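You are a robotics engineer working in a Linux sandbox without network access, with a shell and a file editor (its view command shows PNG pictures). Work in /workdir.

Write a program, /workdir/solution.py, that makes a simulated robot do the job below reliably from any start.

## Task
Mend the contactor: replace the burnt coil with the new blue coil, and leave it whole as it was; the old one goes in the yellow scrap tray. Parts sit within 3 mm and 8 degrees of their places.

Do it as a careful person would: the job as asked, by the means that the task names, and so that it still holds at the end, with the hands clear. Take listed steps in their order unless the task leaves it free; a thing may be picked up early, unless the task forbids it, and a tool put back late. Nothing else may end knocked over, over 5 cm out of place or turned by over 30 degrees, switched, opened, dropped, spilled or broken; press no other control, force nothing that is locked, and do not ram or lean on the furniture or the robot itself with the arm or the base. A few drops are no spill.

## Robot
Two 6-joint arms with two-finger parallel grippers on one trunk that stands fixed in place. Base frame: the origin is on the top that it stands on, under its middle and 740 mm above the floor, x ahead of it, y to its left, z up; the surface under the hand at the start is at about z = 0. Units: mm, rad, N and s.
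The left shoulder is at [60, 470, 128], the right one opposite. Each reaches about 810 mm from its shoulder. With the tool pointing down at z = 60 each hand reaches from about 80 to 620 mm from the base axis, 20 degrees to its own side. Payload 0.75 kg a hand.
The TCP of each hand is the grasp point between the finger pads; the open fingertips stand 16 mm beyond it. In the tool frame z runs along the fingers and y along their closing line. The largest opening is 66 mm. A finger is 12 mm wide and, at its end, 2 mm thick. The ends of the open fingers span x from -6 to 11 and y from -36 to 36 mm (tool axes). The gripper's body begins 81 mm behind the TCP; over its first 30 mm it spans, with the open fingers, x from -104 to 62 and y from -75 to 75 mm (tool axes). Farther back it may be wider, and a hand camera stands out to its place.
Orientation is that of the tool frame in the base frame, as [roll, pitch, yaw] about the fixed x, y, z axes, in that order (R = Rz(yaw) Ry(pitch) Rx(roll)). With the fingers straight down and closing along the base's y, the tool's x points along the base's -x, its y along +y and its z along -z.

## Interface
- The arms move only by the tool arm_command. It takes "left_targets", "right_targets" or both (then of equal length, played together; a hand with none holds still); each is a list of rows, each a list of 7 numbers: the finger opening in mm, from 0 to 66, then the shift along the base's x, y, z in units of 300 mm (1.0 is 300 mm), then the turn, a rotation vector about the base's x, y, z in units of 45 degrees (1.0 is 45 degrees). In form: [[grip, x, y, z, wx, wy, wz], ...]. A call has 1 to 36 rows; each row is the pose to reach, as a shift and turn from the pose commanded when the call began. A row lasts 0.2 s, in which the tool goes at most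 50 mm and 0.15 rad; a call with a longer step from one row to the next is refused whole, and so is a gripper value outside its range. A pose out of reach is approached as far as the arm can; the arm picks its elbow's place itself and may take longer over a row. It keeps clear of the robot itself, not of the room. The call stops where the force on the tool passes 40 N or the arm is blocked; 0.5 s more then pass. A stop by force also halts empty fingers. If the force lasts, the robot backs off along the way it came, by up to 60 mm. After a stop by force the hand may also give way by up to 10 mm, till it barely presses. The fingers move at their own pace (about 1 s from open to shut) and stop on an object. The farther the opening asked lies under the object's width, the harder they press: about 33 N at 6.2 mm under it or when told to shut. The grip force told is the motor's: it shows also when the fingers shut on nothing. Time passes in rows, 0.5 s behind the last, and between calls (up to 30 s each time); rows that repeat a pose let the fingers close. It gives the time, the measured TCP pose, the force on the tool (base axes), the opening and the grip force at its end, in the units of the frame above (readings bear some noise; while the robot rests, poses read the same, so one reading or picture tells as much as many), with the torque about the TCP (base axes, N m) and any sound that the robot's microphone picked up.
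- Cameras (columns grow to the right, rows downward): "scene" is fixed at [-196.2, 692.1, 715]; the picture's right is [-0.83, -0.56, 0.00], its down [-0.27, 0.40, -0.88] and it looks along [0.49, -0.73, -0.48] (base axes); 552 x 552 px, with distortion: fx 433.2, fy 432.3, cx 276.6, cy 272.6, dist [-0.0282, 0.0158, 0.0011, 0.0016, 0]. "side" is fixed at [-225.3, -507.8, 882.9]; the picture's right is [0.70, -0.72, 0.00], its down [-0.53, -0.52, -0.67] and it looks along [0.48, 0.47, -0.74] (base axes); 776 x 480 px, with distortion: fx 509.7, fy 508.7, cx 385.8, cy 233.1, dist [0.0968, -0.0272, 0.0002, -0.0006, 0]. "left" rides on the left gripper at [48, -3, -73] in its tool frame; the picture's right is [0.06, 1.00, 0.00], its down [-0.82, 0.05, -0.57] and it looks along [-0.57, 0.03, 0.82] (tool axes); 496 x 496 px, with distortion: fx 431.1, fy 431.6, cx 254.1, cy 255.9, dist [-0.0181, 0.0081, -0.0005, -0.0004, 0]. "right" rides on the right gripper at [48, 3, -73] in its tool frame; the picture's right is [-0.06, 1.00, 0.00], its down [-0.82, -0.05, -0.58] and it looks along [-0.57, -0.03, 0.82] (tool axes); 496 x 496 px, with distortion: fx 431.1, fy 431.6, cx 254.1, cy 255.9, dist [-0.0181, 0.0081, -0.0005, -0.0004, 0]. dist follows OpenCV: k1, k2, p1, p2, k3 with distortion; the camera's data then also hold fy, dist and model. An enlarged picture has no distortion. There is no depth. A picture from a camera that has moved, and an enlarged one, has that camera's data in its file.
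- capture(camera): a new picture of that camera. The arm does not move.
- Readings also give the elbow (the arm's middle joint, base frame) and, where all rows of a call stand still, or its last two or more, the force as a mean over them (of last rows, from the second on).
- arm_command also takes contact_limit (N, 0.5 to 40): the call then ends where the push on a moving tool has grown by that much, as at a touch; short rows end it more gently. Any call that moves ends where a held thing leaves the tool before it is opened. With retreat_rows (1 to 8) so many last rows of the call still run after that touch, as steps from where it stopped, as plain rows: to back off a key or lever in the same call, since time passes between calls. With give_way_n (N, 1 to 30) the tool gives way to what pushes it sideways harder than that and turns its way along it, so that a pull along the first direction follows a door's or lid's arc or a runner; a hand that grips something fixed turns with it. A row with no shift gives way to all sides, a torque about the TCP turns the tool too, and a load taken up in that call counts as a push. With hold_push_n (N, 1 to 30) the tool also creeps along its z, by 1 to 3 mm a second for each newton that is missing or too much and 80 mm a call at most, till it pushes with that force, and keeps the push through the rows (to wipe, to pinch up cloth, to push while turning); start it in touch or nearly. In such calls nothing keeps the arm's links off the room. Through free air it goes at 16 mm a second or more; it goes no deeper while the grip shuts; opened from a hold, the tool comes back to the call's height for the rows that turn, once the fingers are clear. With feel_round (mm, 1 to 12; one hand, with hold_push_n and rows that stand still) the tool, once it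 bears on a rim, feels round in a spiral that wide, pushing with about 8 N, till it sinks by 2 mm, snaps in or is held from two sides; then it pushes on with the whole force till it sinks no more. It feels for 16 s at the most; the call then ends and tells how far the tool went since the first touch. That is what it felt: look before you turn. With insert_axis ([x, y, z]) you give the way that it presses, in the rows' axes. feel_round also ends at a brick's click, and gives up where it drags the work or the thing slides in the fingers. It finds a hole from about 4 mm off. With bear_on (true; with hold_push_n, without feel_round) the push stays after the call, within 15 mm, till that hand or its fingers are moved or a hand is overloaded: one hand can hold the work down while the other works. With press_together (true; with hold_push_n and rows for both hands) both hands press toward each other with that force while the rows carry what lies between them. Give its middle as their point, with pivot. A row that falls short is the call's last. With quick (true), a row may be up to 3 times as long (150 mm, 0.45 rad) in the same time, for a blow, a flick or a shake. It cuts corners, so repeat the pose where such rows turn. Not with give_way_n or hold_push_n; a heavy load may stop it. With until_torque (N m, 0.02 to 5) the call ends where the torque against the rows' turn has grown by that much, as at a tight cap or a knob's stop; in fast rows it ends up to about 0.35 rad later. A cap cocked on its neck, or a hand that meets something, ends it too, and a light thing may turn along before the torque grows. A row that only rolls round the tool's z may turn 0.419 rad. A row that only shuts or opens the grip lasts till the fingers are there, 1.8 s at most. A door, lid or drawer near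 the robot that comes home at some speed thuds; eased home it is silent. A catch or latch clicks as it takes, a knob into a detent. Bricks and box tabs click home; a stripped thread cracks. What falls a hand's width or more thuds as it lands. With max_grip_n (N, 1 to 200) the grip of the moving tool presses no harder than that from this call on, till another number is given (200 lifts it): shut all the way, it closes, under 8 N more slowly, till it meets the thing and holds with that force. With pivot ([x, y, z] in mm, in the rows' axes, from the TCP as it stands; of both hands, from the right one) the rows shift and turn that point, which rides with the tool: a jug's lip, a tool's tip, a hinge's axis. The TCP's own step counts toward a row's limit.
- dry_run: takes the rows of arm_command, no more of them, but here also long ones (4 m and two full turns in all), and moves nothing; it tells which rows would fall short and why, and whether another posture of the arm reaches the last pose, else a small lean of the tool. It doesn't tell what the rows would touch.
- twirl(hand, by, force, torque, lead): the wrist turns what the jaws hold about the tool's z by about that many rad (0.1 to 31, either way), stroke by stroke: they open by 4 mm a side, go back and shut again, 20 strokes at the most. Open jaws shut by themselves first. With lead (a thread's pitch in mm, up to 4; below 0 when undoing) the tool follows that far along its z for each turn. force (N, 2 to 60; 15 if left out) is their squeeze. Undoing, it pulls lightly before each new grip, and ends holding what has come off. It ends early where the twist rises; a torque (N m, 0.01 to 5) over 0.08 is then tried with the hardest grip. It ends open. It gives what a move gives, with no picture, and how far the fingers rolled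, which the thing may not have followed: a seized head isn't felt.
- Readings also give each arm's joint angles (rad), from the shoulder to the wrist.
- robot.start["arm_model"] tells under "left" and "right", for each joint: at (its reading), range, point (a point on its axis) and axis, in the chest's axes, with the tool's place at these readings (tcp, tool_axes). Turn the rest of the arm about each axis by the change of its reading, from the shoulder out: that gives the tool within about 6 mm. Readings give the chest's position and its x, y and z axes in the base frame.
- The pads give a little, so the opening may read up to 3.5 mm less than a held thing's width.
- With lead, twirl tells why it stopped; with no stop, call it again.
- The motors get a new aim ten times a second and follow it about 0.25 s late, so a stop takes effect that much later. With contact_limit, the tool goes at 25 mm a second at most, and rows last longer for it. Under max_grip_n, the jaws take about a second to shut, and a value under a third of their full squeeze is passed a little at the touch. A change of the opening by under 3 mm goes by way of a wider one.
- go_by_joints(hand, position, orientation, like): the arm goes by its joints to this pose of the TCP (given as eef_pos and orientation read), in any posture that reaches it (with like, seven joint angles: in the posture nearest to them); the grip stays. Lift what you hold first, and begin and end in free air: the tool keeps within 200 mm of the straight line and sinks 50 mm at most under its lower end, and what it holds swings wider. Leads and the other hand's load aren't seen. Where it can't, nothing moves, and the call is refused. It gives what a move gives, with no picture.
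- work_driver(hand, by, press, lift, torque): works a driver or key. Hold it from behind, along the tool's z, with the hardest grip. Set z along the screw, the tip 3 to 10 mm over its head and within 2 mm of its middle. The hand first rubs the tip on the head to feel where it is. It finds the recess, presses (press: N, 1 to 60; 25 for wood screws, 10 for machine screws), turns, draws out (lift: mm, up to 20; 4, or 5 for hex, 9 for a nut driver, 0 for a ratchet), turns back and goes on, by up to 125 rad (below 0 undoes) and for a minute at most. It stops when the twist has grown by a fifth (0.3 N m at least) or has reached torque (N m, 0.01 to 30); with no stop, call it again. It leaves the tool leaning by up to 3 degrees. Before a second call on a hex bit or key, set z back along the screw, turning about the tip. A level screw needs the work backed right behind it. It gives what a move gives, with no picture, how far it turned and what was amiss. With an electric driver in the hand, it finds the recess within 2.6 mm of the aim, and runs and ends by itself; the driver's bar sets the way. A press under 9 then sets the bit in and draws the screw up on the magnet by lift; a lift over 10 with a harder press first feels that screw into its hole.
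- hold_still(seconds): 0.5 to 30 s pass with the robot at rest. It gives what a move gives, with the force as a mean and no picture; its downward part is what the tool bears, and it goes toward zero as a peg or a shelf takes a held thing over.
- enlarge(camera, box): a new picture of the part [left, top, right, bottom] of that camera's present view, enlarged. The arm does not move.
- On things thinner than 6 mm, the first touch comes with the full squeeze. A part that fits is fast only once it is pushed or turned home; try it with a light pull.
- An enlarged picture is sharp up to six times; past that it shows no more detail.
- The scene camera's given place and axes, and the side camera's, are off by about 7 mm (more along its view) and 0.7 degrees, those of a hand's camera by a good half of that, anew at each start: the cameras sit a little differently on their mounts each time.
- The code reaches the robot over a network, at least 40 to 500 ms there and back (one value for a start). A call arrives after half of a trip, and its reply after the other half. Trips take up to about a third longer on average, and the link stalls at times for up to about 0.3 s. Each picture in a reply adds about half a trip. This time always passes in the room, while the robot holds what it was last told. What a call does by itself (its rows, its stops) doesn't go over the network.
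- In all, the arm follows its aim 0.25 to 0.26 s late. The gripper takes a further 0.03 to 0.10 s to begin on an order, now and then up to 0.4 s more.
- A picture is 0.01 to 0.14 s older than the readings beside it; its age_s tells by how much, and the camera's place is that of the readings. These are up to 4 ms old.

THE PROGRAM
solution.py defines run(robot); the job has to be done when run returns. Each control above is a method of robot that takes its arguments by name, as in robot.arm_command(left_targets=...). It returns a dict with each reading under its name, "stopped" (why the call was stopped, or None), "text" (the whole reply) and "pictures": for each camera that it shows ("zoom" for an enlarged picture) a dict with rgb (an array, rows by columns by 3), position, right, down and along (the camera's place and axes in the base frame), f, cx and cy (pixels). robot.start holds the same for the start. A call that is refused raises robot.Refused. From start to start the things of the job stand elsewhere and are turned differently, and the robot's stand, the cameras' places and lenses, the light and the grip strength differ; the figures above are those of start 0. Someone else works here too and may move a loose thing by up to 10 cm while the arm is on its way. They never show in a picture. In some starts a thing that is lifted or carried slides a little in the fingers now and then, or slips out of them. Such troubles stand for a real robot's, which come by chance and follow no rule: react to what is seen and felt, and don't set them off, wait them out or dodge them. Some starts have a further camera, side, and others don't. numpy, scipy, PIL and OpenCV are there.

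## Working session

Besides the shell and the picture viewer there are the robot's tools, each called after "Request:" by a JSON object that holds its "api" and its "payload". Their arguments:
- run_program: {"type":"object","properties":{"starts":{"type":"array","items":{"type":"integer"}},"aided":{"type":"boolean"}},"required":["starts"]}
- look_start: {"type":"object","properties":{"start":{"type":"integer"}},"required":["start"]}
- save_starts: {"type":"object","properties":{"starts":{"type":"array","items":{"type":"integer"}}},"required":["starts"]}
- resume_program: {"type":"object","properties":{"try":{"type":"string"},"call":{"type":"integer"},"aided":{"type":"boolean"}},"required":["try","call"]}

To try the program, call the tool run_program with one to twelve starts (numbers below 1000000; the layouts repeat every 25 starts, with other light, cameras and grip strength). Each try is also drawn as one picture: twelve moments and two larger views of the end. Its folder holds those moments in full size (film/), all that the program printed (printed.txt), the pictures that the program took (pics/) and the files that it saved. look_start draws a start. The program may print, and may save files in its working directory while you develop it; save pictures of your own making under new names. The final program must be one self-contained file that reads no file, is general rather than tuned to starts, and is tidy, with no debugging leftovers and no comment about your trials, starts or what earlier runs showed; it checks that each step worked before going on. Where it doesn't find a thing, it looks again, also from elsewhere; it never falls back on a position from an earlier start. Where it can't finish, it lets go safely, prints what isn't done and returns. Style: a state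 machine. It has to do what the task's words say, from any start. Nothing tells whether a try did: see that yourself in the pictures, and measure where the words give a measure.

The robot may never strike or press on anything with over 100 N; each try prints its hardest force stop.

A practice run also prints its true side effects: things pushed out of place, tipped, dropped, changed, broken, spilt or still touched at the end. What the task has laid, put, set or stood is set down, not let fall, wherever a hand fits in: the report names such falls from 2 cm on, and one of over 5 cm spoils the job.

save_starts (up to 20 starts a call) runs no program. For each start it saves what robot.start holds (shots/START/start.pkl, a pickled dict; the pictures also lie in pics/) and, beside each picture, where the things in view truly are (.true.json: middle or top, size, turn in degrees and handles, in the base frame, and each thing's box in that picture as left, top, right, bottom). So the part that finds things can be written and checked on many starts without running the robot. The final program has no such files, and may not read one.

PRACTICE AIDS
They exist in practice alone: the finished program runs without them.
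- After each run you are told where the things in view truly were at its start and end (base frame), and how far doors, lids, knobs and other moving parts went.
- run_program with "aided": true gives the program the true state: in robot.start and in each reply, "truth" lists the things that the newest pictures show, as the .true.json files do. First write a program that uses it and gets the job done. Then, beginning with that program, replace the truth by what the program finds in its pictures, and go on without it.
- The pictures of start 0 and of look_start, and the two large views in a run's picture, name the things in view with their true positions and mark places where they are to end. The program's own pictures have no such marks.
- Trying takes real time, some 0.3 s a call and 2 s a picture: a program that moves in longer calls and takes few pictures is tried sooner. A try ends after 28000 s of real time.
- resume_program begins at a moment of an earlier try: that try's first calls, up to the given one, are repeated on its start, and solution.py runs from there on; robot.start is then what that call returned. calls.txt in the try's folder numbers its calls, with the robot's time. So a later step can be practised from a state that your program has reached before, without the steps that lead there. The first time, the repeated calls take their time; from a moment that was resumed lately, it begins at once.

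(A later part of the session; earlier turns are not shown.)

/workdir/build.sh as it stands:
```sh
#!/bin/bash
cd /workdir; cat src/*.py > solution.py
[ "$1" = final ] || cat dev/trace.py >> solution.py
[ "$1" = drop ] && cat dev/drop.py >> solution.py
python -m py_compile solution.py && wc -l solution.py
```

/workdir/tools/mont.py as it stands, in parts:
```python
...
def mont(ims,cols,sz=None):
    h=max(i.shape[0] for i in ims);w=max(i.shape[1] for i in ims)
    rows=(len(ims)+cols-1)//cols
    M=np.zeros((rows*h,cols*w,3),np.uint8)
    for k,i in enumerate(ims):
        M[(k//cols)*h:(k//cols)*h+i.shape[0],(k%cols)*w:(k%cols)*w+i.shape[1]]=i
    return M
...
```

```bash
cd /workdir && cat dev/trace.py dev/drop.py tools/sub.py tools/rep.py tools/rec.py tools/snap.py tools/lib.py tools/show.py tools/t8.py; ls runs
```

```text
# ==== development tracing (not part of the final program)
import pickle as _pk, time as _tm, traceback as _tb, sys as _sys
np.set_printoptions(precision=1, suppress=True, linewidth=200)
_L = dict(views=[], fits=[], lines=[]); _J = [None]; _T = [0, None]
def _say(*a): _L['lines'].append(f'{_T[0]:6.1f} ' + ' '.join(str(x) for x in a))
_QUIET = [0]
def _f(p, part=0): return f'({p[0,3]:.1f} {p[1,3]:.1f} {p[2,3]:.1f} y{yaw_of(p)/DEG:.1f} t{(tilt_of(p) if part else math.pi-tilt_of(p))/DEG:.1f})'
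def _name(shape):
    j = _J[0]
    for k, v in (vars(j).items() if j else ()):
        if v is shape or getattr(v, 'shape', None) is shape: return k
    return 'whole' if len(shape.boxes) else 'fingers'
_vi = View.__init__
def _vinit(self, pic):
    _vi(self, pic); self.n = len(_L['views'])
    _L['views'].append(dict(jpg=cv2.imencode('.jpg', self.rgb, [1, 97])[1], focal=self.focal, centre=self.centre, truth=_T[1], t=_T[0]))
View.__init__ = _vinit
_loc = locate
def locate(view, shape, prior, cov, others=(), **k):
    f = _loc(view, shape, prior, cov, others, **k)
    if f.count:
        g = gap(prior, f.pose)
        _L['fits'].append(dict(n=view.n, name=_name(shape), cam=view.pose.copy(), pose=f.pose, prior=prior, cov=cov, sup=f.support, count=f.count,
                               free=np.packbits(view.free), others=[(_name(s), p) for s, p in others]))
        (_QUIET[0] and f.support < 0.62) or _say(f'   v{view.n} {_name(shape)} {f.support:.2f}/{f.count}', _f(f.pose, 1), f'd {norm(g[:3]):.1f} {norm(g[3:])/DEG:.1f} m{g@np.linalg.solve(cov,g):.0f}')
    return f
_cmd = Arm.command
def _command(self, steps, **o):
    try: return _cmd(self, steps, **o)
    finally:
        _T[0] = self.reply['t']
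        _say(f' {self.side[0]} #{_N[0]} {'cmd'} n{len(steps)} g{self.grip:.0f}', _f(self.pose), f"o{self.reading('opening'):.1f} F", np.array(self.reading('ft_force')),
             ' '.join(f'{k[:4]}={v}' for k, v in o.items() if k != 'insert_axis'), (self.reply['stopped'] or '')[:150],
             ' | '.join(l for l in self.reply['text'].split('\n') if not l.startswith(('left', 'right', 'chest', 't:', 'stopped', 'truth')))[:260])
Arm.command = _command
_sw = Arm.swing
def _swing(self, target):
    try: return _sw(self, target)
    finally:
        _T[0] = self.reply['t']
        _say(f' {self.side[0]} #{_N[0]} swing', _f(self.pose), np.array(self.reading('joint angles')), (self.reply['stopped'] or '')[:150])
Arm.swing = _swing
_sp = Job.spot
def _spot(self, arm, view, thing):
    t0 = _tm.process_time(); snap = None
    if not thing.flat:
        a = {k: v for k, v in vars(arm).items() if k not in ('robot', 'load')}; a['reply'] = {k: v for k, v in a['reply'].items() if k != 'pictures'}
        snap = dict(n=view.n, cam=view.pose.copy(), free=np.packbits(view.free), arm=_pk.loads(_pk.dumps(a)), room=dict(vars(self.room), bare=None), thing=thing.name,
                    things={t.name: (t.pose, t.flat) for t in self.things}, stack=[t.name for t in self.stack], truth=dict(_TR))
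        _L.setdefault('snaps', []).append(snap)
    _QUIET[0] = 1
    try: found = _sp(self, arm, view, thing)
    finally: _QUIET[0] = 0
    if snap: snap['found'] = thing.pose if found else None
    _say('  SPOT', f'v{view.n}', thing.name, _f(thing.pose @ thing.to_middle, 1) if found else 'no', f'{_tm.process_time() - t0:.0f}s')
    return found
Job.spot = _spot
_cg = Job.choose_grasp
def _choose(self, part):
    arm, a = _cg(self, part)
    if part not in self.stack:
        tool = part.pose @ a
        _say('  GRIP', arm.side, 'across', a[:3, 1], 'along', a[:3, 2], 'at', a[:3, 3], f'clear {clearance(tool, part.width(a) + NARROW, self.scene(part)):.0f} spare {self.room.margin_to_work(arm, tool, False):.0f}')
    return arm, a
Job.choose_grasp = _choose
def _wrap(name):
    fn = getattr(Job, name)
    def w(self, *a):
        _J[0] = self; _say('==', name.upper(), self.steps[0][0].name if self.steps else '')
        try: return fn(self, *a)
        except Exception as e: _say('!!', repr(e)); raise
    setattr(Job, name, w)
for _s in State:
    if hasattr(Job, _s.name.lower()): _wrap(_s.name.lower())
_N = [0]
class _Robot:
    def __init__(s, r): s.r = r; s.start = r.start; s.Refused = r.Refused
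    def __getattr__(s, k):
        def call(**a):
            _N[0] += 1; r = getattr(s.r, k)(**a)
            if 'truth' in r:
                if k == 'capture':
                    for t in r['truth']:
                        if 'centre' in t and any(w in t['name'] for w in ('coil', 'arc', 'armat', 'tray')):
                            key = t['name']; val = (t['centre'], t['yaw'], t.get('tilt'))
                            if _TR.get(key) != val: _TR[key] = val; _say('      TRUE', key, *val)
                _T[1] = r['truth']
            return r
        return call
_TR = {}
_run = run
def run(robot):
    t0 = _tm.process_time()
    try: _run(_Robot(robot))
    except Exception: print(_tb.format_exc()[-900:]); _say(_tb.format_exc())
    j = _J[0]
    if j: _L['room'] = dict(vars(j.room)); _say('offsets', j.right.state[:6] / DEG, j.left.state[:6] / DEG)
    _say('cpu', round(_tm.process_time() - t0), 'pictures', len(_L['views']))
    open('trace.txt', 'w').write('\n'.join(_L['lines'])); _pk.dump(_L, open('log.pkl', 'wb'))


# ==== practice only: lets a part fall on the way, to try the recovery
_DROP = dict(rng=None, armed=None, p=0.6, left=4, nasty=0.7)
_cmd2 = Arm.command
def _rows(self, steps, k):
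    rows = [[float(v) for v in (self.grip if i < k else 66, *s[:3] / 300, *s[3:] / (45 * DEG))] for i, s in enumerate(steps)]
    self.reply = self.robot.arm_command(**{f'{self.side}_targets': rows})
def _dropping(self, steps, **o):
    d = _DROP; j = _J[0]
    if d['rng'] is None: d['rng'] = np.random.default_rng(int(abs(self.robot.start['right_ft_force'][0] * 977 + self.robot.start['right_eef_pos'][0] * 1310)))
    rng = d['rng']
    if not (j.left.load or j.right.load): d['armed'] = None
    elif d['armed'] is None:
        d['armed'] = rng.uniform(15, 220) if d['left'] and rng.random() < d['p'] and self.load and self.load.flat else 1e9
    if self.load and not o:
        way = np.cumsum([norm(b[:3] - a[:3]) for a, b in zip([np.zeros(6)] + list(steps), steps)])
        if way[-1] > d['armed']:
            k = int((way > d['armed']).argmax()); d['left'] -= 1; d['armed'] = 1e9
            if rng.random() < d['nasty']:
                _rows(self, list(steps[:k + 1]), 99)
                up = max(0, (150 if outside(self.pose[:3, 3], j.room.housing, BODY) < 70 else 105) - self.pose[2, 3]) + rng.uniform(0, 15)
                axis = self.pose[:3, 0] * rng.choice([-1, 1]) + 0.4 * rng.normal() * self.pose[:3, 1]
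                step = np.r_[0, 0, up, unit(axis) * rng.uniform(35, 58) * DEG]
                _rows(self, paced([step * [1, 1, 1, 0, 0, 0], step]), 99)
                _say('DROP nasty', self.load.name, _f(self.pose @ self.hold, 1))
                _rows(self, [np.zeros(6)] * 3, 0)
                _rows(self, paced([step * [0, 0, 0, -1, -1, -1]]), 0)
            else:
                _rows(self, (list(steps) + [steps[-1]] * 2)[:k + 3], k)
                _say('DROP', self.load.name, _f(self.pose @ self.hold, 1))
            self.slack[:] = 0
            lost, self.load = self.load, None; self.grip = 66
            lost.pose, lost.flat = self.pose @ self.hold, False
            raise Setback(f'the {lost.name} slipped out of the fingers')
        d['armed'] -= way[-1]
    return _cmd2(self, steps, **o)
Arm.command = _dropping
MOST_SETBACKS = 4
def sub(path, old, new, cnt=1):
    s=open(path).read(); assert s.count(old)>=1, (path, old[:70]); open(path,'w').write(s.replace(old,new,cnt))
def between(path, start, end, new):
    s=open(path).read(); i=s.index(start); j=s.index(end,i) if end else len(s); open(path,'w').write(s[:i]+new+s[j:])
A,B,C,D,E,F=[f'/workdir/src/{n}.py' for n in 'a_geom b_shapes c_vision d_arm e_room f_job'.split()]
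import sys,glob,re
for d in sorted(glob.glob(f'/workdir/runs/{sys.argv[1]}*'),key=lambda x:(x.split('/')[-1][:3],int(x.split('start')[1]))):
    try: L=open(d+'/trace.txt').read().split('\n')
    except Exception: print(d,'no trace'); continue
    fits=[(m[1],float(m[2]),int(m[3]),float(m[4])) for l in L if (m:=re.search(r'v\d+ (\w+) ([\d.]+)/(\d+).* m(\d+)',l))]
    low={}
    for n,s,c,m in fits:
        if c>=40 and s<0.66: low[n]=low.get(n,0)+1
    print(d.split('/')[-1],L[-1].strip(),'feel',sum('feel=' in l for l in L),'left',sum(' l #' in l for l in L),'low',low)
    st=''
    for l in L:
        if '==' in l: st=l.split('== ')[1]
        if '!!' in l or ('heard' in l and not re.search('heard: (pop|snap)$',l.strip())) or ('stopped' in l and 'feel=' not in l): print('    ',st,'|',re.sub(r'\s+',' ',l)[:230])
import sys,glob,re
# the story of each recovery
for d in sorted(sum((glob.glob(f'/workdir/runs/{a}*') for a in sys.argv[1:]),[])):
    L=open(d+'/trace.txt').read().split('\n'); print('##',d.split('/')[-1],L[-1].strip()); on=None
    for l in L:
        if 'slipped' in l: on=re.search(r'the (.*) slipped',l)[1].split()[-1] if 'coil' not in l else ('blue' if 'new' in l else 'burnt'); shown=0
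        if 'DROP' in l or '!!' in l and 'slipped' not in l or 'Traceback' in l: print(l[:150])
        elif on:
            if 'TRUE' in l and on in l and shown<2: print(l[:150]); shown+=1
            if any(k in l for k in ('SPOT','GRIP','OFFER','RELEASE','stopped')): print(l[:170])
            if '== CHECK' in l: on=None
from show import *
# snap.py RUNGLOB... : replays the finder on the saved snapshots
s0=pickle.load(open('/workdir/shots/0/start.pkl','rb'))
class R: start=s0; Refused=Exception
TN={'arc cover':'grey arc cover','armature':'red armature','retainer':'white coil retainer','burnt coil':'burnt coil','new coil':'new blue coil'}
def setup(L,S):
    j=Job(R()); arm=getattr(j,S['arm']['side']); vars(arm).update(S['arm']); vars(j.room).update(S['room']); j.hand=arm
    for t in j.things: t.pose,t.flat=S['things'][t.name]
    j.stack=[t for n in S['stack'] for t in j.things if t.name==n]
    v=view(L,S['n'],dict(cam=S['cam'],free=S['free'])); return j,arm,v,[t for t in j.things if t.name==S['thing']][0]
def one(a):
    run,k=a; L=load(run); S=L['snaps'][k]; j,arm,v,t=setup(L,S); t0=time.process_time(); log=[]
    lk=j.likely
    def likely(view,thing,fit):
        r=lk(view,thing,fit); log.append((fit.count*(fit.support-0.6),r,fit)); return r
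    j.likely=likely
    ok=j.spot(arm,v,t); c,yaw,tilt=S['truth'].get(TN[t.name],([0,0,0],0,0))
    out=f"{run} v{S['n']} {t.name[:8]:8} true {c} {yaw} {tilt} "
    if ok:
        m=(t.pose@t.to_middle)[:3,3]; d=m-c; ti=tilt_of(t.pose)/DEG
        good=norm(d)<22 and (abs(ti-tilt)<10 or t in (j.retainer,j.burnt) and abs(180-ti-tilt)<10)
        out+=f"{'ok ' if good else 'BAD'} d{np.round(d)} t{ti:.0f}"
    else: out+='none'
    log.sort(key=lambda x:-x[0])
    out+=' |'+' '.join(f"{'+' if r else '-'}{f.support:.2f}/{f.count}" for _,r,f in log[:3])+f' {time.process_time()-t0:.0f}s'
    im=draw(V,v,[(t.shape,t.pose)] if ok else [],1.0,0.75,text=f"{run[:3]}_{run.split('start')[1]} {S['n']} {t.name}")
    return out,im,(not ok or not good)
if __name__=='__main__':
    import multiprocessing as mp, os
    jobs=[]
    for g in sys.argv[1:]:
        for d in sorted(glob.glob(f'/workdir/runs/{g}*')):
            run=d.split('/')[-1]; jobs+=[(run,k) for k in range(len(load(run).get('snaps',[])))]
    cv2.setNumThreads(1)
    with mp.get_context('spawn').Pool(min(os.cpu_count(),8)) as p: res=p.map(one,jobs,1)
    for r in res: print(r[0])
    bad=[r[1] for r in res if r[2]][:12] or [r[1] for r in res][:8]
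    cv2.imwrite('/workdir/view/a.png',mont(bad,4))
import sys,pickle,time,re,glob,json,types
sys.path[:0]=['/workdir/tools']
V=types.ModuleType('V')
for f in sorted(glob.glob('/workdir/src/*.py')): exec(compile(open(f).read(),f,'exec'),V.__dict__)
globals().update({k:v for k,v in V.__dict__.items() if not k.startswith('__')})
from mont import mont
from draw import draw
np.set_printoptions(precision=2,suppress=True,linewidth=200)
def pose(r,h): return frame(Rotation.from_euler('xyz',r[h+'_orientation']).as_matrix(),r[h+'_eef_pos'])
def truths(s):
    T={}
    for f in glob.glob(f'/workdir/shots/{s%25}/pics/*.true.json'):
        for t in json.load(open(f))['things']:
            if 'centre' in t and not ('leaflet' in t['name'] and t['centre'][1]>250): T[t['name']]=t
    return T
KC=dict(bench=(0,120,0),dark=(60,60,60),pale=(255,255,255),red=(0,0,255),blue=(255,0,0),yellow=(0,255,255))
def kimg(v):
    im=np.zeros(v.rgb.shape,np.uint8); im[:]=(200,0,200)
    for k,c in KC.items(): im[v.kinds()[k]]=c
    im[v.free==0]=0; return im
from lib import *
# show.py run cols scale n[:name] ...
SH=dict(housing=housing_shape(),cover=cover_shape(),armature=armature_shape(),retainer=retainer_shape(),burnt=coil_shape('burnt','steel'),new=coil_shape('blue','brass'),tray=tray_shape())
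def load(run): return pickle.load(open(glob.glob(f'/workdir/runs/{run}')[0]+'/log.pkl','rb'))
def view(L,n,f=None):
    d=L['views'][n]; F=[x for x in L['fits'] if x['n']==n]; f=f or (F[-1] if F else None); T=f['cam'] if f else np.eye(4)
    v=View(dict(rgb=cv2.imdecode(d['jpg'],1),f=d['focal'][0],fy=d['focal'][1],cx=d['centre'][0],cy=d['centre'][1],right=T[:3,0],down=T[:3,1],along=T[:3,2],position=T[:3,3]))
    if f: v.free=np.unpackbits(f['free'])[:v.free.size].reshape(v.free.shape).copy()
    return v
if __name__=='__main__':
    ims=[]
    for a in sys.argv[3:]:
        if 'start' in a: L=load(a); continue
        n,_,name=a.partition(':'); n=int(n); F=[x for x in L['fits'] if x['n']==n and x['name']==name]
        f=max(F,key=lambda x:x['sup']*x['count']) if F else None; v=view(L,n,f)
        ims.append(draw(V,v,[(SH[name],f['pose'])] if f else [],float(sys.argv[2]),0.75,text=f"{a} "+(f"{f['sup']:.2f}/{f['count']}" if f else '')))
    cv2.imwrite('/workdir/view/a.png',mont(ims,int(sys.argv[1])))
from snap import *
import cProfile,pstats
p=cProfile.Profile(); p.enable(); print(one(('015_start46',6))[0]); p.disable(); pstats.Stats(p).sort_stats('cumtime').print_stats(16)
003_start5
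004_start0
005_start0
006_start0
007_start1
007_start14
007_start20
007_start7
008_start14
008_start20
008_start7
009_start0
010_start1
010_start12
010_start16
010_start2
010_start3
010_start5
010_start7
010_start9
011_start1
011_start12
011_start2
011_start5
011_start7
011_start9
012_start5
012_start7
013_start26
013_start27
013_start29
013_start31
013_start33
013_start34
013_start35
013_start36
014_start38
014_start40
014_start41
014_start43
014_start44
014_start45
015_start46
015_start47
016_start47
017_start47
018_start47
019_start47
020_start47
```

```bash
cd /workdir && ./build.sh final && cp -r src src_v3
```

```text
1711 solution.py
```

Request:
{"api": "run_program", "payload": {"starts": [48,49]}}

```text
start 48: the program ran to its end; ended at 530 s after 303 calls; force stops 0; side effects: none; picture: runs/021_start48/film.png
truly, at the start (base frame, mm): new blue coil middle [75.0, 68.0, 13.0], turned -67.0 degrees; white coil retainer middle [250.0, -70.0, 51.0], turned -90.0 degrees; red armature middle [250.0, -70.0, 72.0], turned -90.0 degrees; grey arc cover middle [250.0, -70.0, 90.0], turned -90.0 degrees; burnt coil middle [250.0, -70.0, 33.0], turned -90.0 degrees; scrap tray top [214.0, -290.0, 4.0], turned -63.0 degrees; leaflet middle [439.0, -55.0, 133.0], turned -88.0 degrees; insulating tape middle [495.0, -400.0, 10.0], turned 90.0 degrees; clear fuse cover middle [320.0, 210.0, 18.0], turned -90.0 degrees; green fuse middle [220.0, 225.0, 15.0], turned -90.0 degrees; yellow scrap tray middle [214.0, -290.0, 15.0], turned -63.0 degrees; marker pen middle [595.0, -470.0, 9.0], turned 115.0 degrees; clear fuse cover middle [320.0, 270.0, 18.0], turned -90.0 degrees; red fuse middle [220.0, 271.0, 15.0], turned -90.0 degrees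; green fuse middle [220.0, 317.0, 15.0], turned -90.0 degrees; clear fuse cover middle [320.0, 330.0, 18.0], turned -90.0 degrees
truly, at the end (base frame, mm): new blue coil middle [250.0, -69.0, 33.0], turned -90.0 degrees; white coil retainer middle [249.0, -70.0, 51.0], turned -90.0 degrees; red armature middle [250.0, -69.0, 72.0], turned -90.0 degrees; grey arc cover middle [250.0, -70.0, 90.0], turned -90.0 degrees; burnt coil middle [214.0, -288.0, 17.0], turned -92.0 degrees; scrap tray top [214.0, -290.0, 4.0], turned -63.0 degrees; clear fuse cover middle [320.0, 330.0, 18.0], turned -90.0 degrees; green fuse middle [220.0, 317.0, 15.0], turned -90.0 degrees; clear fuse cover middle [320.0, 270.0, 18.0], turned -90.0 degrees; red fuse middle [220.0, 271.0, 15.0], turned -90.0 degrees; yellow scrap tray middle [214.0, -290.0, 15.0], turned -63.0 degrees; clear fuse cover middle [320.0, 210.0, 18.0], turned -90.0 degrees; insulating tape middle [495.0, -400.0, 10.0], turned 90.0 degrees; green fuse middle [220.0, 225.0, 15.0], turned -90.0 degrees; marker pen middle [595.0, -470.0, 9.0], turned 115.0 degrees; leaflet middle [486.0, -52.0, 133.0], turned -87.0 degrees
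GRASP: the new coil is no longer under the hand
The contactor is mended and the burnt coil lies in the scrap tray.

start 49: the program ran to its end; ended at 672 s after 383 calls; force stops 5, the hardest at 48 N; side effects: none; picture: runs/021_start49/film.png
truly, at the start (base frame, mm): new blue coil middle [275.0, 62.0, 13.0], turned -173.0 degrees; white coil retainer middle [250.0, -70.0, 51.0], turned -90.0 degrees; red armature middle [250.0, -70.0, 72.0], turned -90.0 degrees; grey arc cover middle [250.0, -70.0, 90.0], turned -90.0 degrees; burnt coil middle [250.0, -70.0, 33.0], turned -90.0 degrees; scrap tray top [276.0, -241.0, 4.0], turned -78.0 degrees; yellow scrap tray middle [276.0, -241.0, 15.0], turned -78.0 degrees; leaflet middle [533.0, 16.0, 133.0], turned -74.0 degrees; clear fuse cover middle [320.0, 210.0, 18.0], turned -90.0 degrees; green fuse middle [220.0, 225.0, 15.0], turned -90.0 degrees; clear fuse cover middle [320.0, 270.0, 18.0], turned -90.0 degrees; red fuse middle [220.0, 271.0, 15.0], turned -90.0 degrees; green fuse middle [220.0, 317.0, 15.0], turned -90.0 degrees; clear fuse cover middle [320.0, 330.0, 18.0], turned -90.0 degrees; insulating tape middle [495.0, -400.0, 10.0], turned 90.0 degrees
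truly, at the end (base frame, mm): new blue coil middle [250.0, -70.0, 33.0], turned 89.0 degrees; white coil retainer middle [251.0, -69.0, 51.0], turned -90.0 degrees; red armature middle [151.0, -180.0, 14.0], turned -97.0 degrees; grey arc cover middle [363.0, -70.0, 12.0], turned -90.0 degrees; burnt coil middle [279.0, -241.0, 17.0], turned -108.0 degrees; scrap tray top [276.0, -241.0, 4.0], turned -78.0 degrees; clear fuse cover middle [320.0, 330.0, 18.0], turned -90.0 degrees; green fuse middle [220.0, 317.0, 15.0], turned -90.0 degrees; clear fuse cover middle [320.0, 270.0, 18.0], turned -90.0 degrees; red fuse middle [220.0, 271.0, 15.0], turned -90.0 degrees; yellow scrap tray middle [276.0, -241.0, 15.0], turned -78.0 degrees; insulating tape middle [495.0, -400.0, 10.0], turned 90.0 degrees; clear fuse cover middle [320.0, 210.0, 18.0], turned -90.0 degrees; green fuse middle [220.0, 225.0, 15.0], turned -90.0 degrees; leaflet middle [554.0, 510.0, 133.0], turned -90.0 degrees; marker pen middle [595.0, -470.0, 9.0], turned 115.0 degrees
PARK: the armature slipped out of the fingers
FIT: the armature slipped out of the fingers
RECOVER: the left arm was stopped: stopped in row 2 (right hand): the held thing left the tool; the commanded pose is now the measured one
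GRASP: the right arm was stopped: stopped in row 1 (right hand): the force on the tool passed its limit at 48 N (the readings are from after the stop); the commanded pose is now the measured one
GRASP: the right arm was stopped: stopped in row 1 (right hand): the force on the tool passed its limit at 44 N (the readings are from after the stop); the commanded pose is now the measured one
GRASP: the fingers met something at the armature
GRASP: the right arm was stopped: stopped in row 1 (right hand): the force on the tool passed its limit at 41 N (the readings are from after the stop); the commanded pose is now the measured one
GRASP: the right arm was stopped: stopped in row 1 (right hand): the force on the tool passed its limit at 42 N (the readings are from after the stop); the commanded pose is now the measured one
GRASP: the fingers met something at the armature
GRASP: the fingers met something at the armature
GRASP: the fingers met something at the armature
GRASP: the right arm was stopped: stopped in row 1 (right hand): the force on the tool passed its limit at 41 N (the readings are from after the stop); the commanded pose is now the measured one
Not done: fit the armature, fit the arc cover
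```

View /workdir/runs/021_start49/film.png

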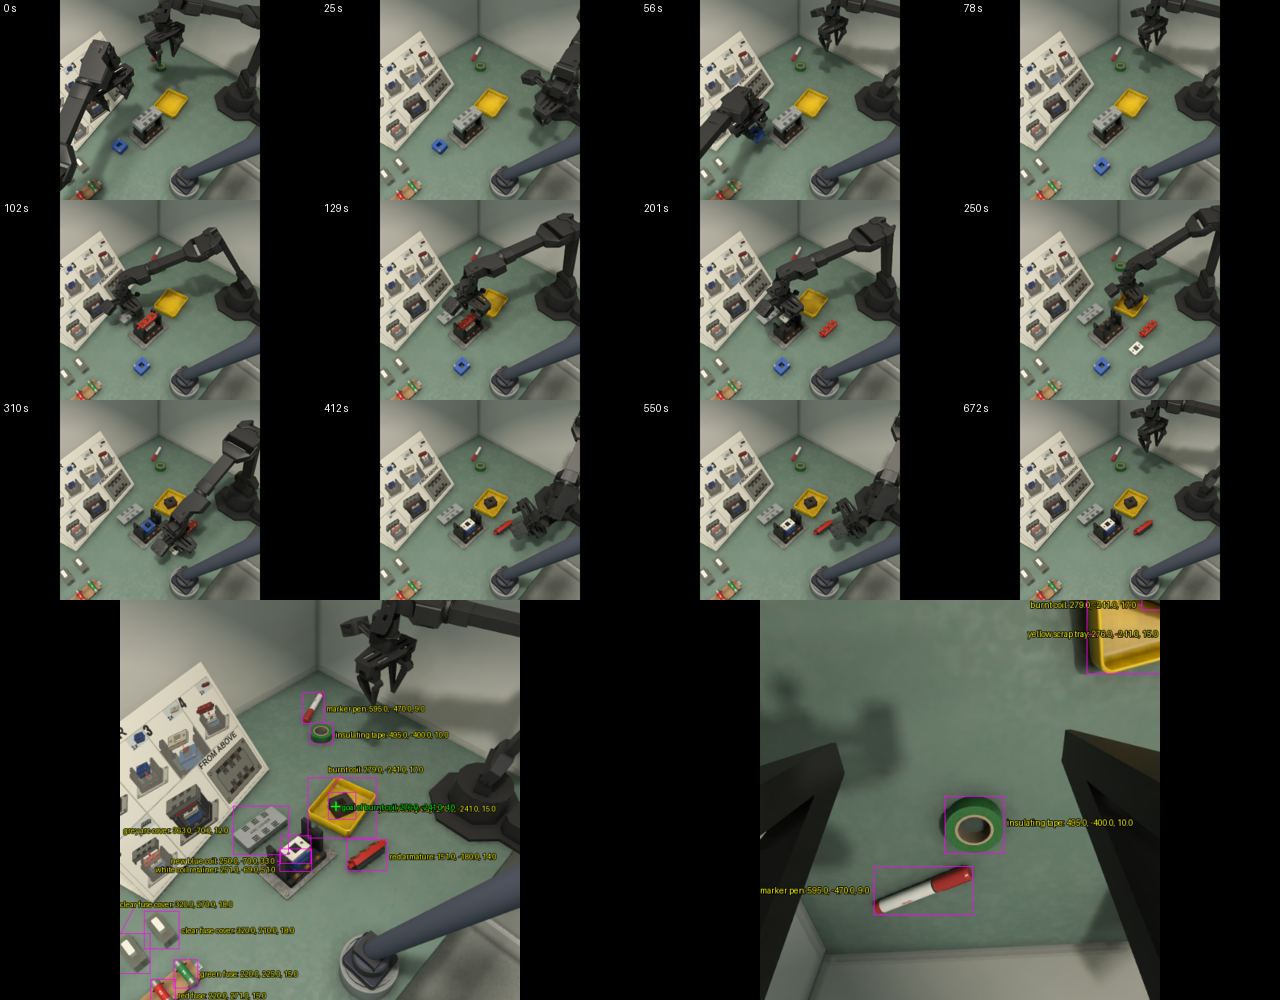

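```bash
cd /workdir/runs/021_start49 && ls . film | head -40; ls pics | wc -l; sed -n 150,290p calls.txt | cut -c1-170
```

```text
.:
calls.txt
film
film.png
pics
printed.txt
solution.py

film:
00_0s.png
01_25s.png
02_56s.png
03_78s.png
04_102s.png
05_129s.png
06_201s.png
07_250s.png
08_310s.png
09_412s.png
10_550s.png
11_672s.png
214
150 239.5 s arm_command
151 242.2 s arm_command
152 243.0 s arm_command
153 243.1 s capture
154 244.7 s arm_command
155 244.8 s capture
156 246.9 s arm_command
157 249.1 s arm_command
158 250.3 s arm_command
159 251.8 s arm_command
160 252.9 s arm_command
161 254.2 s arm_command
162 254.3 s capture
163 257.7 s arm_command
164 258.8 s arm_command
165 258.9 s capture
166 261.0 s arm_command
167 261.8 s arm_command
168 261.9 s capture
169 263.9 s arm_command
170 264.0 s capture
171 266.2 s arm_command
172 267.8 s arm_command
173 267.9 s capture
174 269.9 s arm_command
175 272.4 s arm_command
176 273.2 s arm_command
177 274.2 s arm_command
178 274.3 s capture
179 276.3 s arm_command
180 276.4 s capture
181 277.8 s arm_command
182 277.9 s capture
183 279.4 s arm_command
184 279.5 s capture
185 281.1 s arm_command
186 281.2 s capture
187 282.9 s arm_command
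188 283.0 s capture
189 285.7 s arm_command
190 285.8 s capture
191 288.2 s arm_command
192 288.3 s capture
193 293.0 s arm_command
194 293.1 s capture
195 295.1 s arm_command
196 296.5 s arm_command
197 297.9 s arm_command
198 299.1 s arm_command
199 299.2 s capture
200 301.8 s arm_command
201 302.6 s arm_command
202 302.7 s capture
203 304.5 s arm_command
204 304.6 s capture
205 306.6 s arm_command
206 307.4 s arm_command
207 307.6 s capture
208 309.8 s arm_command
209 311.4 s arm_command
210 311.5 s capture
211 313.9 s arm_command
212 316.1 s arm_command
213 316.9 s arm_command
214 317.0 s capture
215 318.9 s arm_command
216 319.0 s capture
217 320.7 s arm_command
218 320.8 s capture
219 321.9 s arm_command
220 321.9 s capture
221 323.5 s arm_command
222 323.6 s capture
223 324.9 s arm_command
224 325.0 s capture
225 327.1 s arm_command
226 327.2 s capture
227 330.1 s arm_command
228 330.2 s capture
229 332.4 s arm_command
230 334.0 s arm_command
231 335.2 s arm_command
232 336.5 s arm_command
233 336.6 s capture
234 339.0 s arm_command
235 339.8 s arm_command
236 339.9 s capture
237 341.6 s arm_command
238 341.7 s capture
239 344.6 s arm_command
240 344.6 s capture
241 346.7 s arm_command
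242 348.3 s arm_command
243 348.4 s capture
244 350.2 s arm_command
245 351.2 s arm_command
246 352.2 s arm_command
247 354.1 s arm_command
248 355.6 s arm_command
249 356.9 s arm_command
250 357.0 s capture
251 376.8 s arm_command
252 377.8 s arm_command
253 377.9 s capture
254 379.8 s arm_command
255 381.0 s arm_command
256 381.1 s capture
257 383.5 s arm_command
258 384.3 s arm_command
259 385.3 s arm_command
260 386.4 s arm_command
261 387.4 s arm_command
262 388.9 s arm_command
263 389.9 s arm_command
264 392.1 s arm_command
265 392.9 s arm_command
266 393.0 s capture
267 412.2 s arm_command
268 413.0 s arm_command
269 413.1 s capture
270 414.5 s arm_command
271 415.7 s arm_command
272 415.8 s capture
273 418.1 s arm_command
274 419.0 s arm_command
275 419.9 s arm_command
276 421.0 s arm_command
277 422.0 s arm_command
278 423.4 s arm_command
279 424.5 s arm_command
280 426.5 s arm_command
281 427.3 s arm_command
282 427.4 s capture
283 447.3 s arm_command
284 448.1 s arm_command
285 448.2 s capture
286 450.0 s arm_command
287 451.2 s arm_command
288 451.3 s capture
289 454.0 s arm_command
290 455.0 s arm_command
```

```bash
cd /workdir/runs/021_start49 && ls pics | sed -n 128,175p | tr '\n' ' '; cat /workdir/tools/mont.py
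```

```text
234_right.png 236_right.json 236_right.png 239_right.json 239_right.png 243_right.json 243_right.png 247_right.json 247_right.png 249_right.json 249_right.png 251_right.json 251_right.png 253_right.json 253_right.png 255_right.json 255_right.png 257_right.json 257_right.png 260_right.json 260_right.png 262_right.json 262_right.png 267_right.json 267_right.png 270_right.json 270_right.png 272_right.json 272_right.png 275_right.json 275_right.png 278_right.json 278_right.png 285_right.json 285_right.png 289_right.json 289_right.png 292_right.json 292_right.png 302_right.json 302_right.png 306_right.json 306_right.png 309_right.json 309_right.png 319_right.json 319_right.png 323_right.json import pickle,sys,cv2,numpy as np
def mont(ims,cols,sz=None):
    h=max(i.shape[0] for i in ims);w=max(i.shape[1] for i in ims)
    rows=(len(ims)+cols-1)//cols
    M=np.zeros((rows*h,cols*w,3),np.uint8)
    for k,i in enumerate(ims):
        M[(k//cols)*h:(k//cols)*h+i.shape[0],(k%cols)*w:(k%cols)*w+i.shape[1]]=i
    return M
if __name__=='__main__':
    cam=sys.argv[1]; ss=eval(sys.argv[2]); cols=int(sys.argv[3])
    ims=[]
    for s in ss:
        d=pickle.load(open(f'shots/{s}/start.pkl','rb'))
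        if cam in d['pictures']:
            im=d['pictures'][cam]['rgb'][:,:,::-1].copy()
            cv2.putText(im,str(s),(5,25),0,0.9,(0,255,255),2)
            ims.append(im)
    cv2.imwrite(sys.argv[4],mont(ims,cols))
```

```bash
cd /workdir && cat > tools/pics.py <<'E'
import sys,glob,cv2
sys.path.insert(0,'/workdir/tools')
from mont import mont
# pics.py RUN cols scale from to
fs=[f for f in sorted(glob.glob(f'/workdir/runs/{sys.argv[1]}/pics/*.png')) if int(sys.argv[4])<=int(f.split('/')[-1][:3])<=int(sys.argv[5])]
ims=[]
for f in fs:
    im=cv2.resize(cv2.imread(f),None,fx=float(sys.argv[3]),fy=float(sys.argv[3]),interpolation=cv2.INTER_AREA); cv2.putText(im,f.split('/')[-1][:5],(4,16),0,0.5,(0,255,255),1); ims.append(im)
cv2.imwrite('/workdir/view/a.png',mont(ims,int(sys.argv[2])))
E
python tools/pics.py 021_start49 5 0.6 222 275; ls runs/021_start49/pics | grep png | tr '\n' ' ' | cut -c600-2000
```

```text
ight.png 173_right.png 177_right.png 181_right.png 183_right.png 191_right.png 194_right.png 197_right.png 200_right.png 203_right.png 208_right.png 210_right.png 212_right.png 215_right.png 217_right.png 219_right.png 221_right.png 223_right.png 226_right.png 231_right.png 234_right.png 236_right.png 239_right.png 243_right.png 247_right.png 249_right.png 251_right.png 253_right.png 255_right.png 257_right.png 260_right.png 262_right.png 267_right.png 270_right.png 272_right.png 275_right.png 278_right.png 285_right.png 289_right.png 292_right.png 302_right.png 306_right.png 309_right.png 319_right.png 323_right.png 326_right.png 334_right.png 338_right.png 341_right.png 351_right.png 355_right.png 358_right.png 367_right.png 371_right.png 374_right.png 382_right.png 386_right.png 389_right.png 397_right.png 401_right.png 404_right.png 412_right.png 416_right.png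 419_right.png 
```

View /workdir/view/a.png

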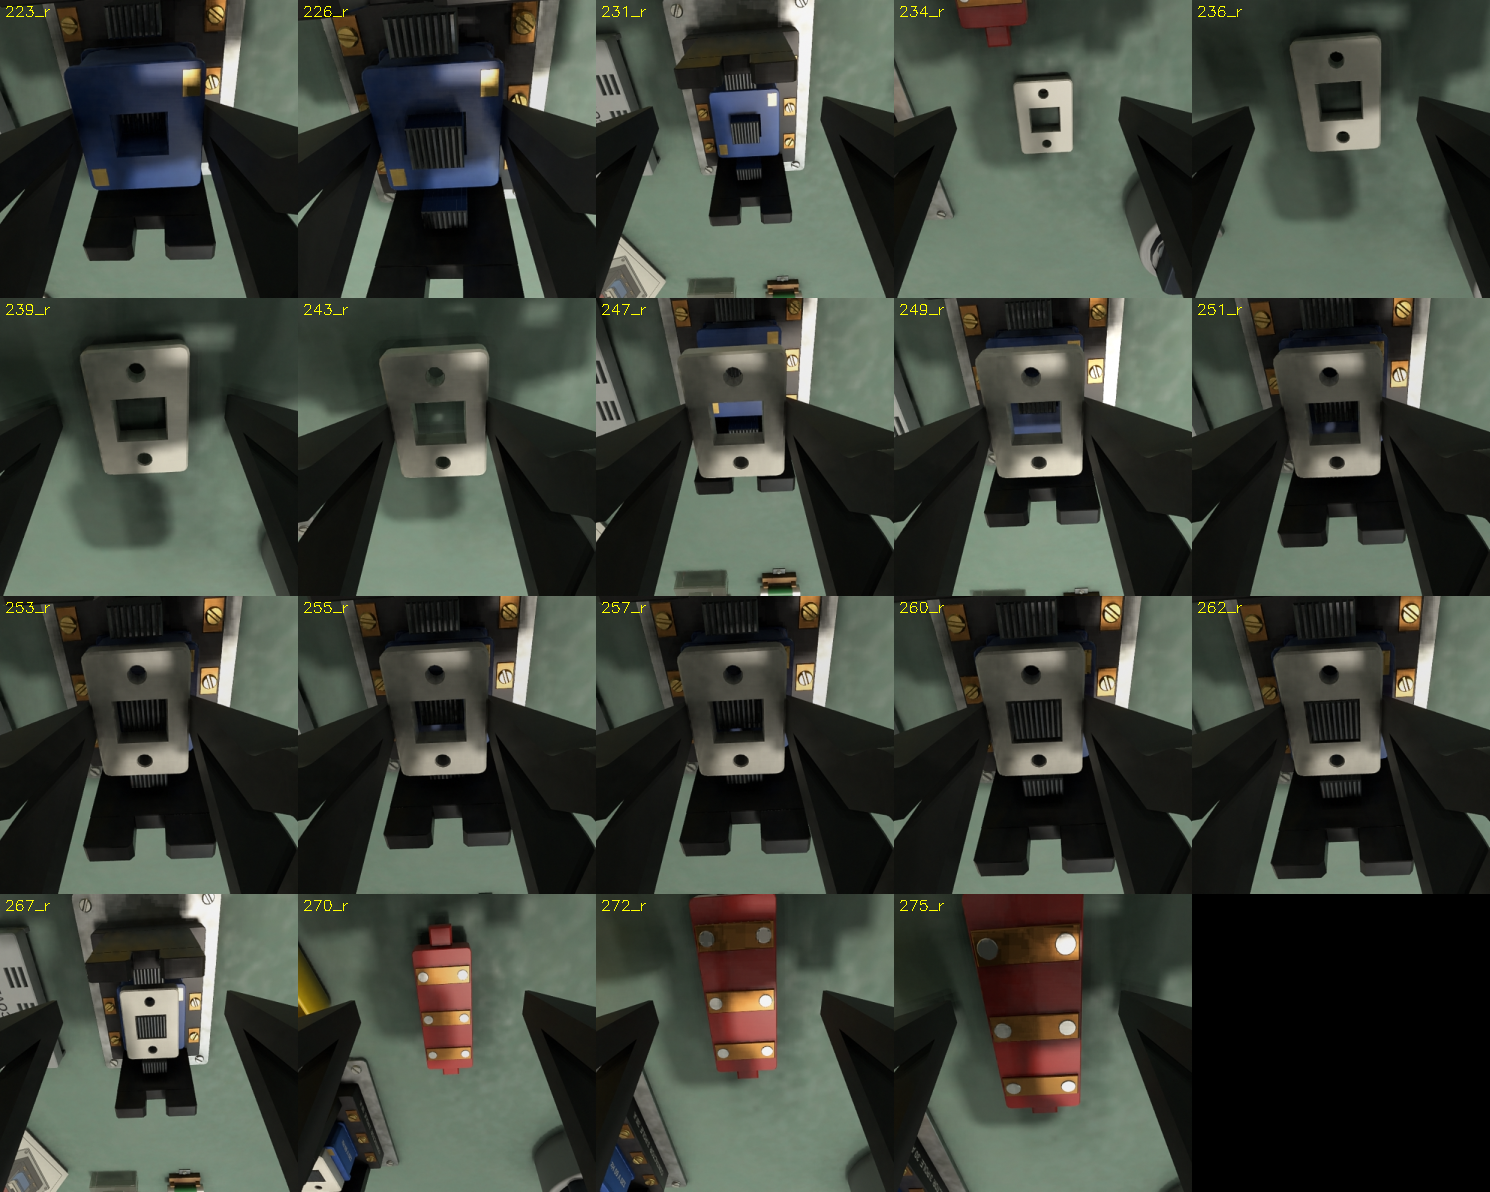

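```bash
cd /workdir && python tools/pics.py 021_start49 5 0.55 276 342
```

```text
(no output)
```

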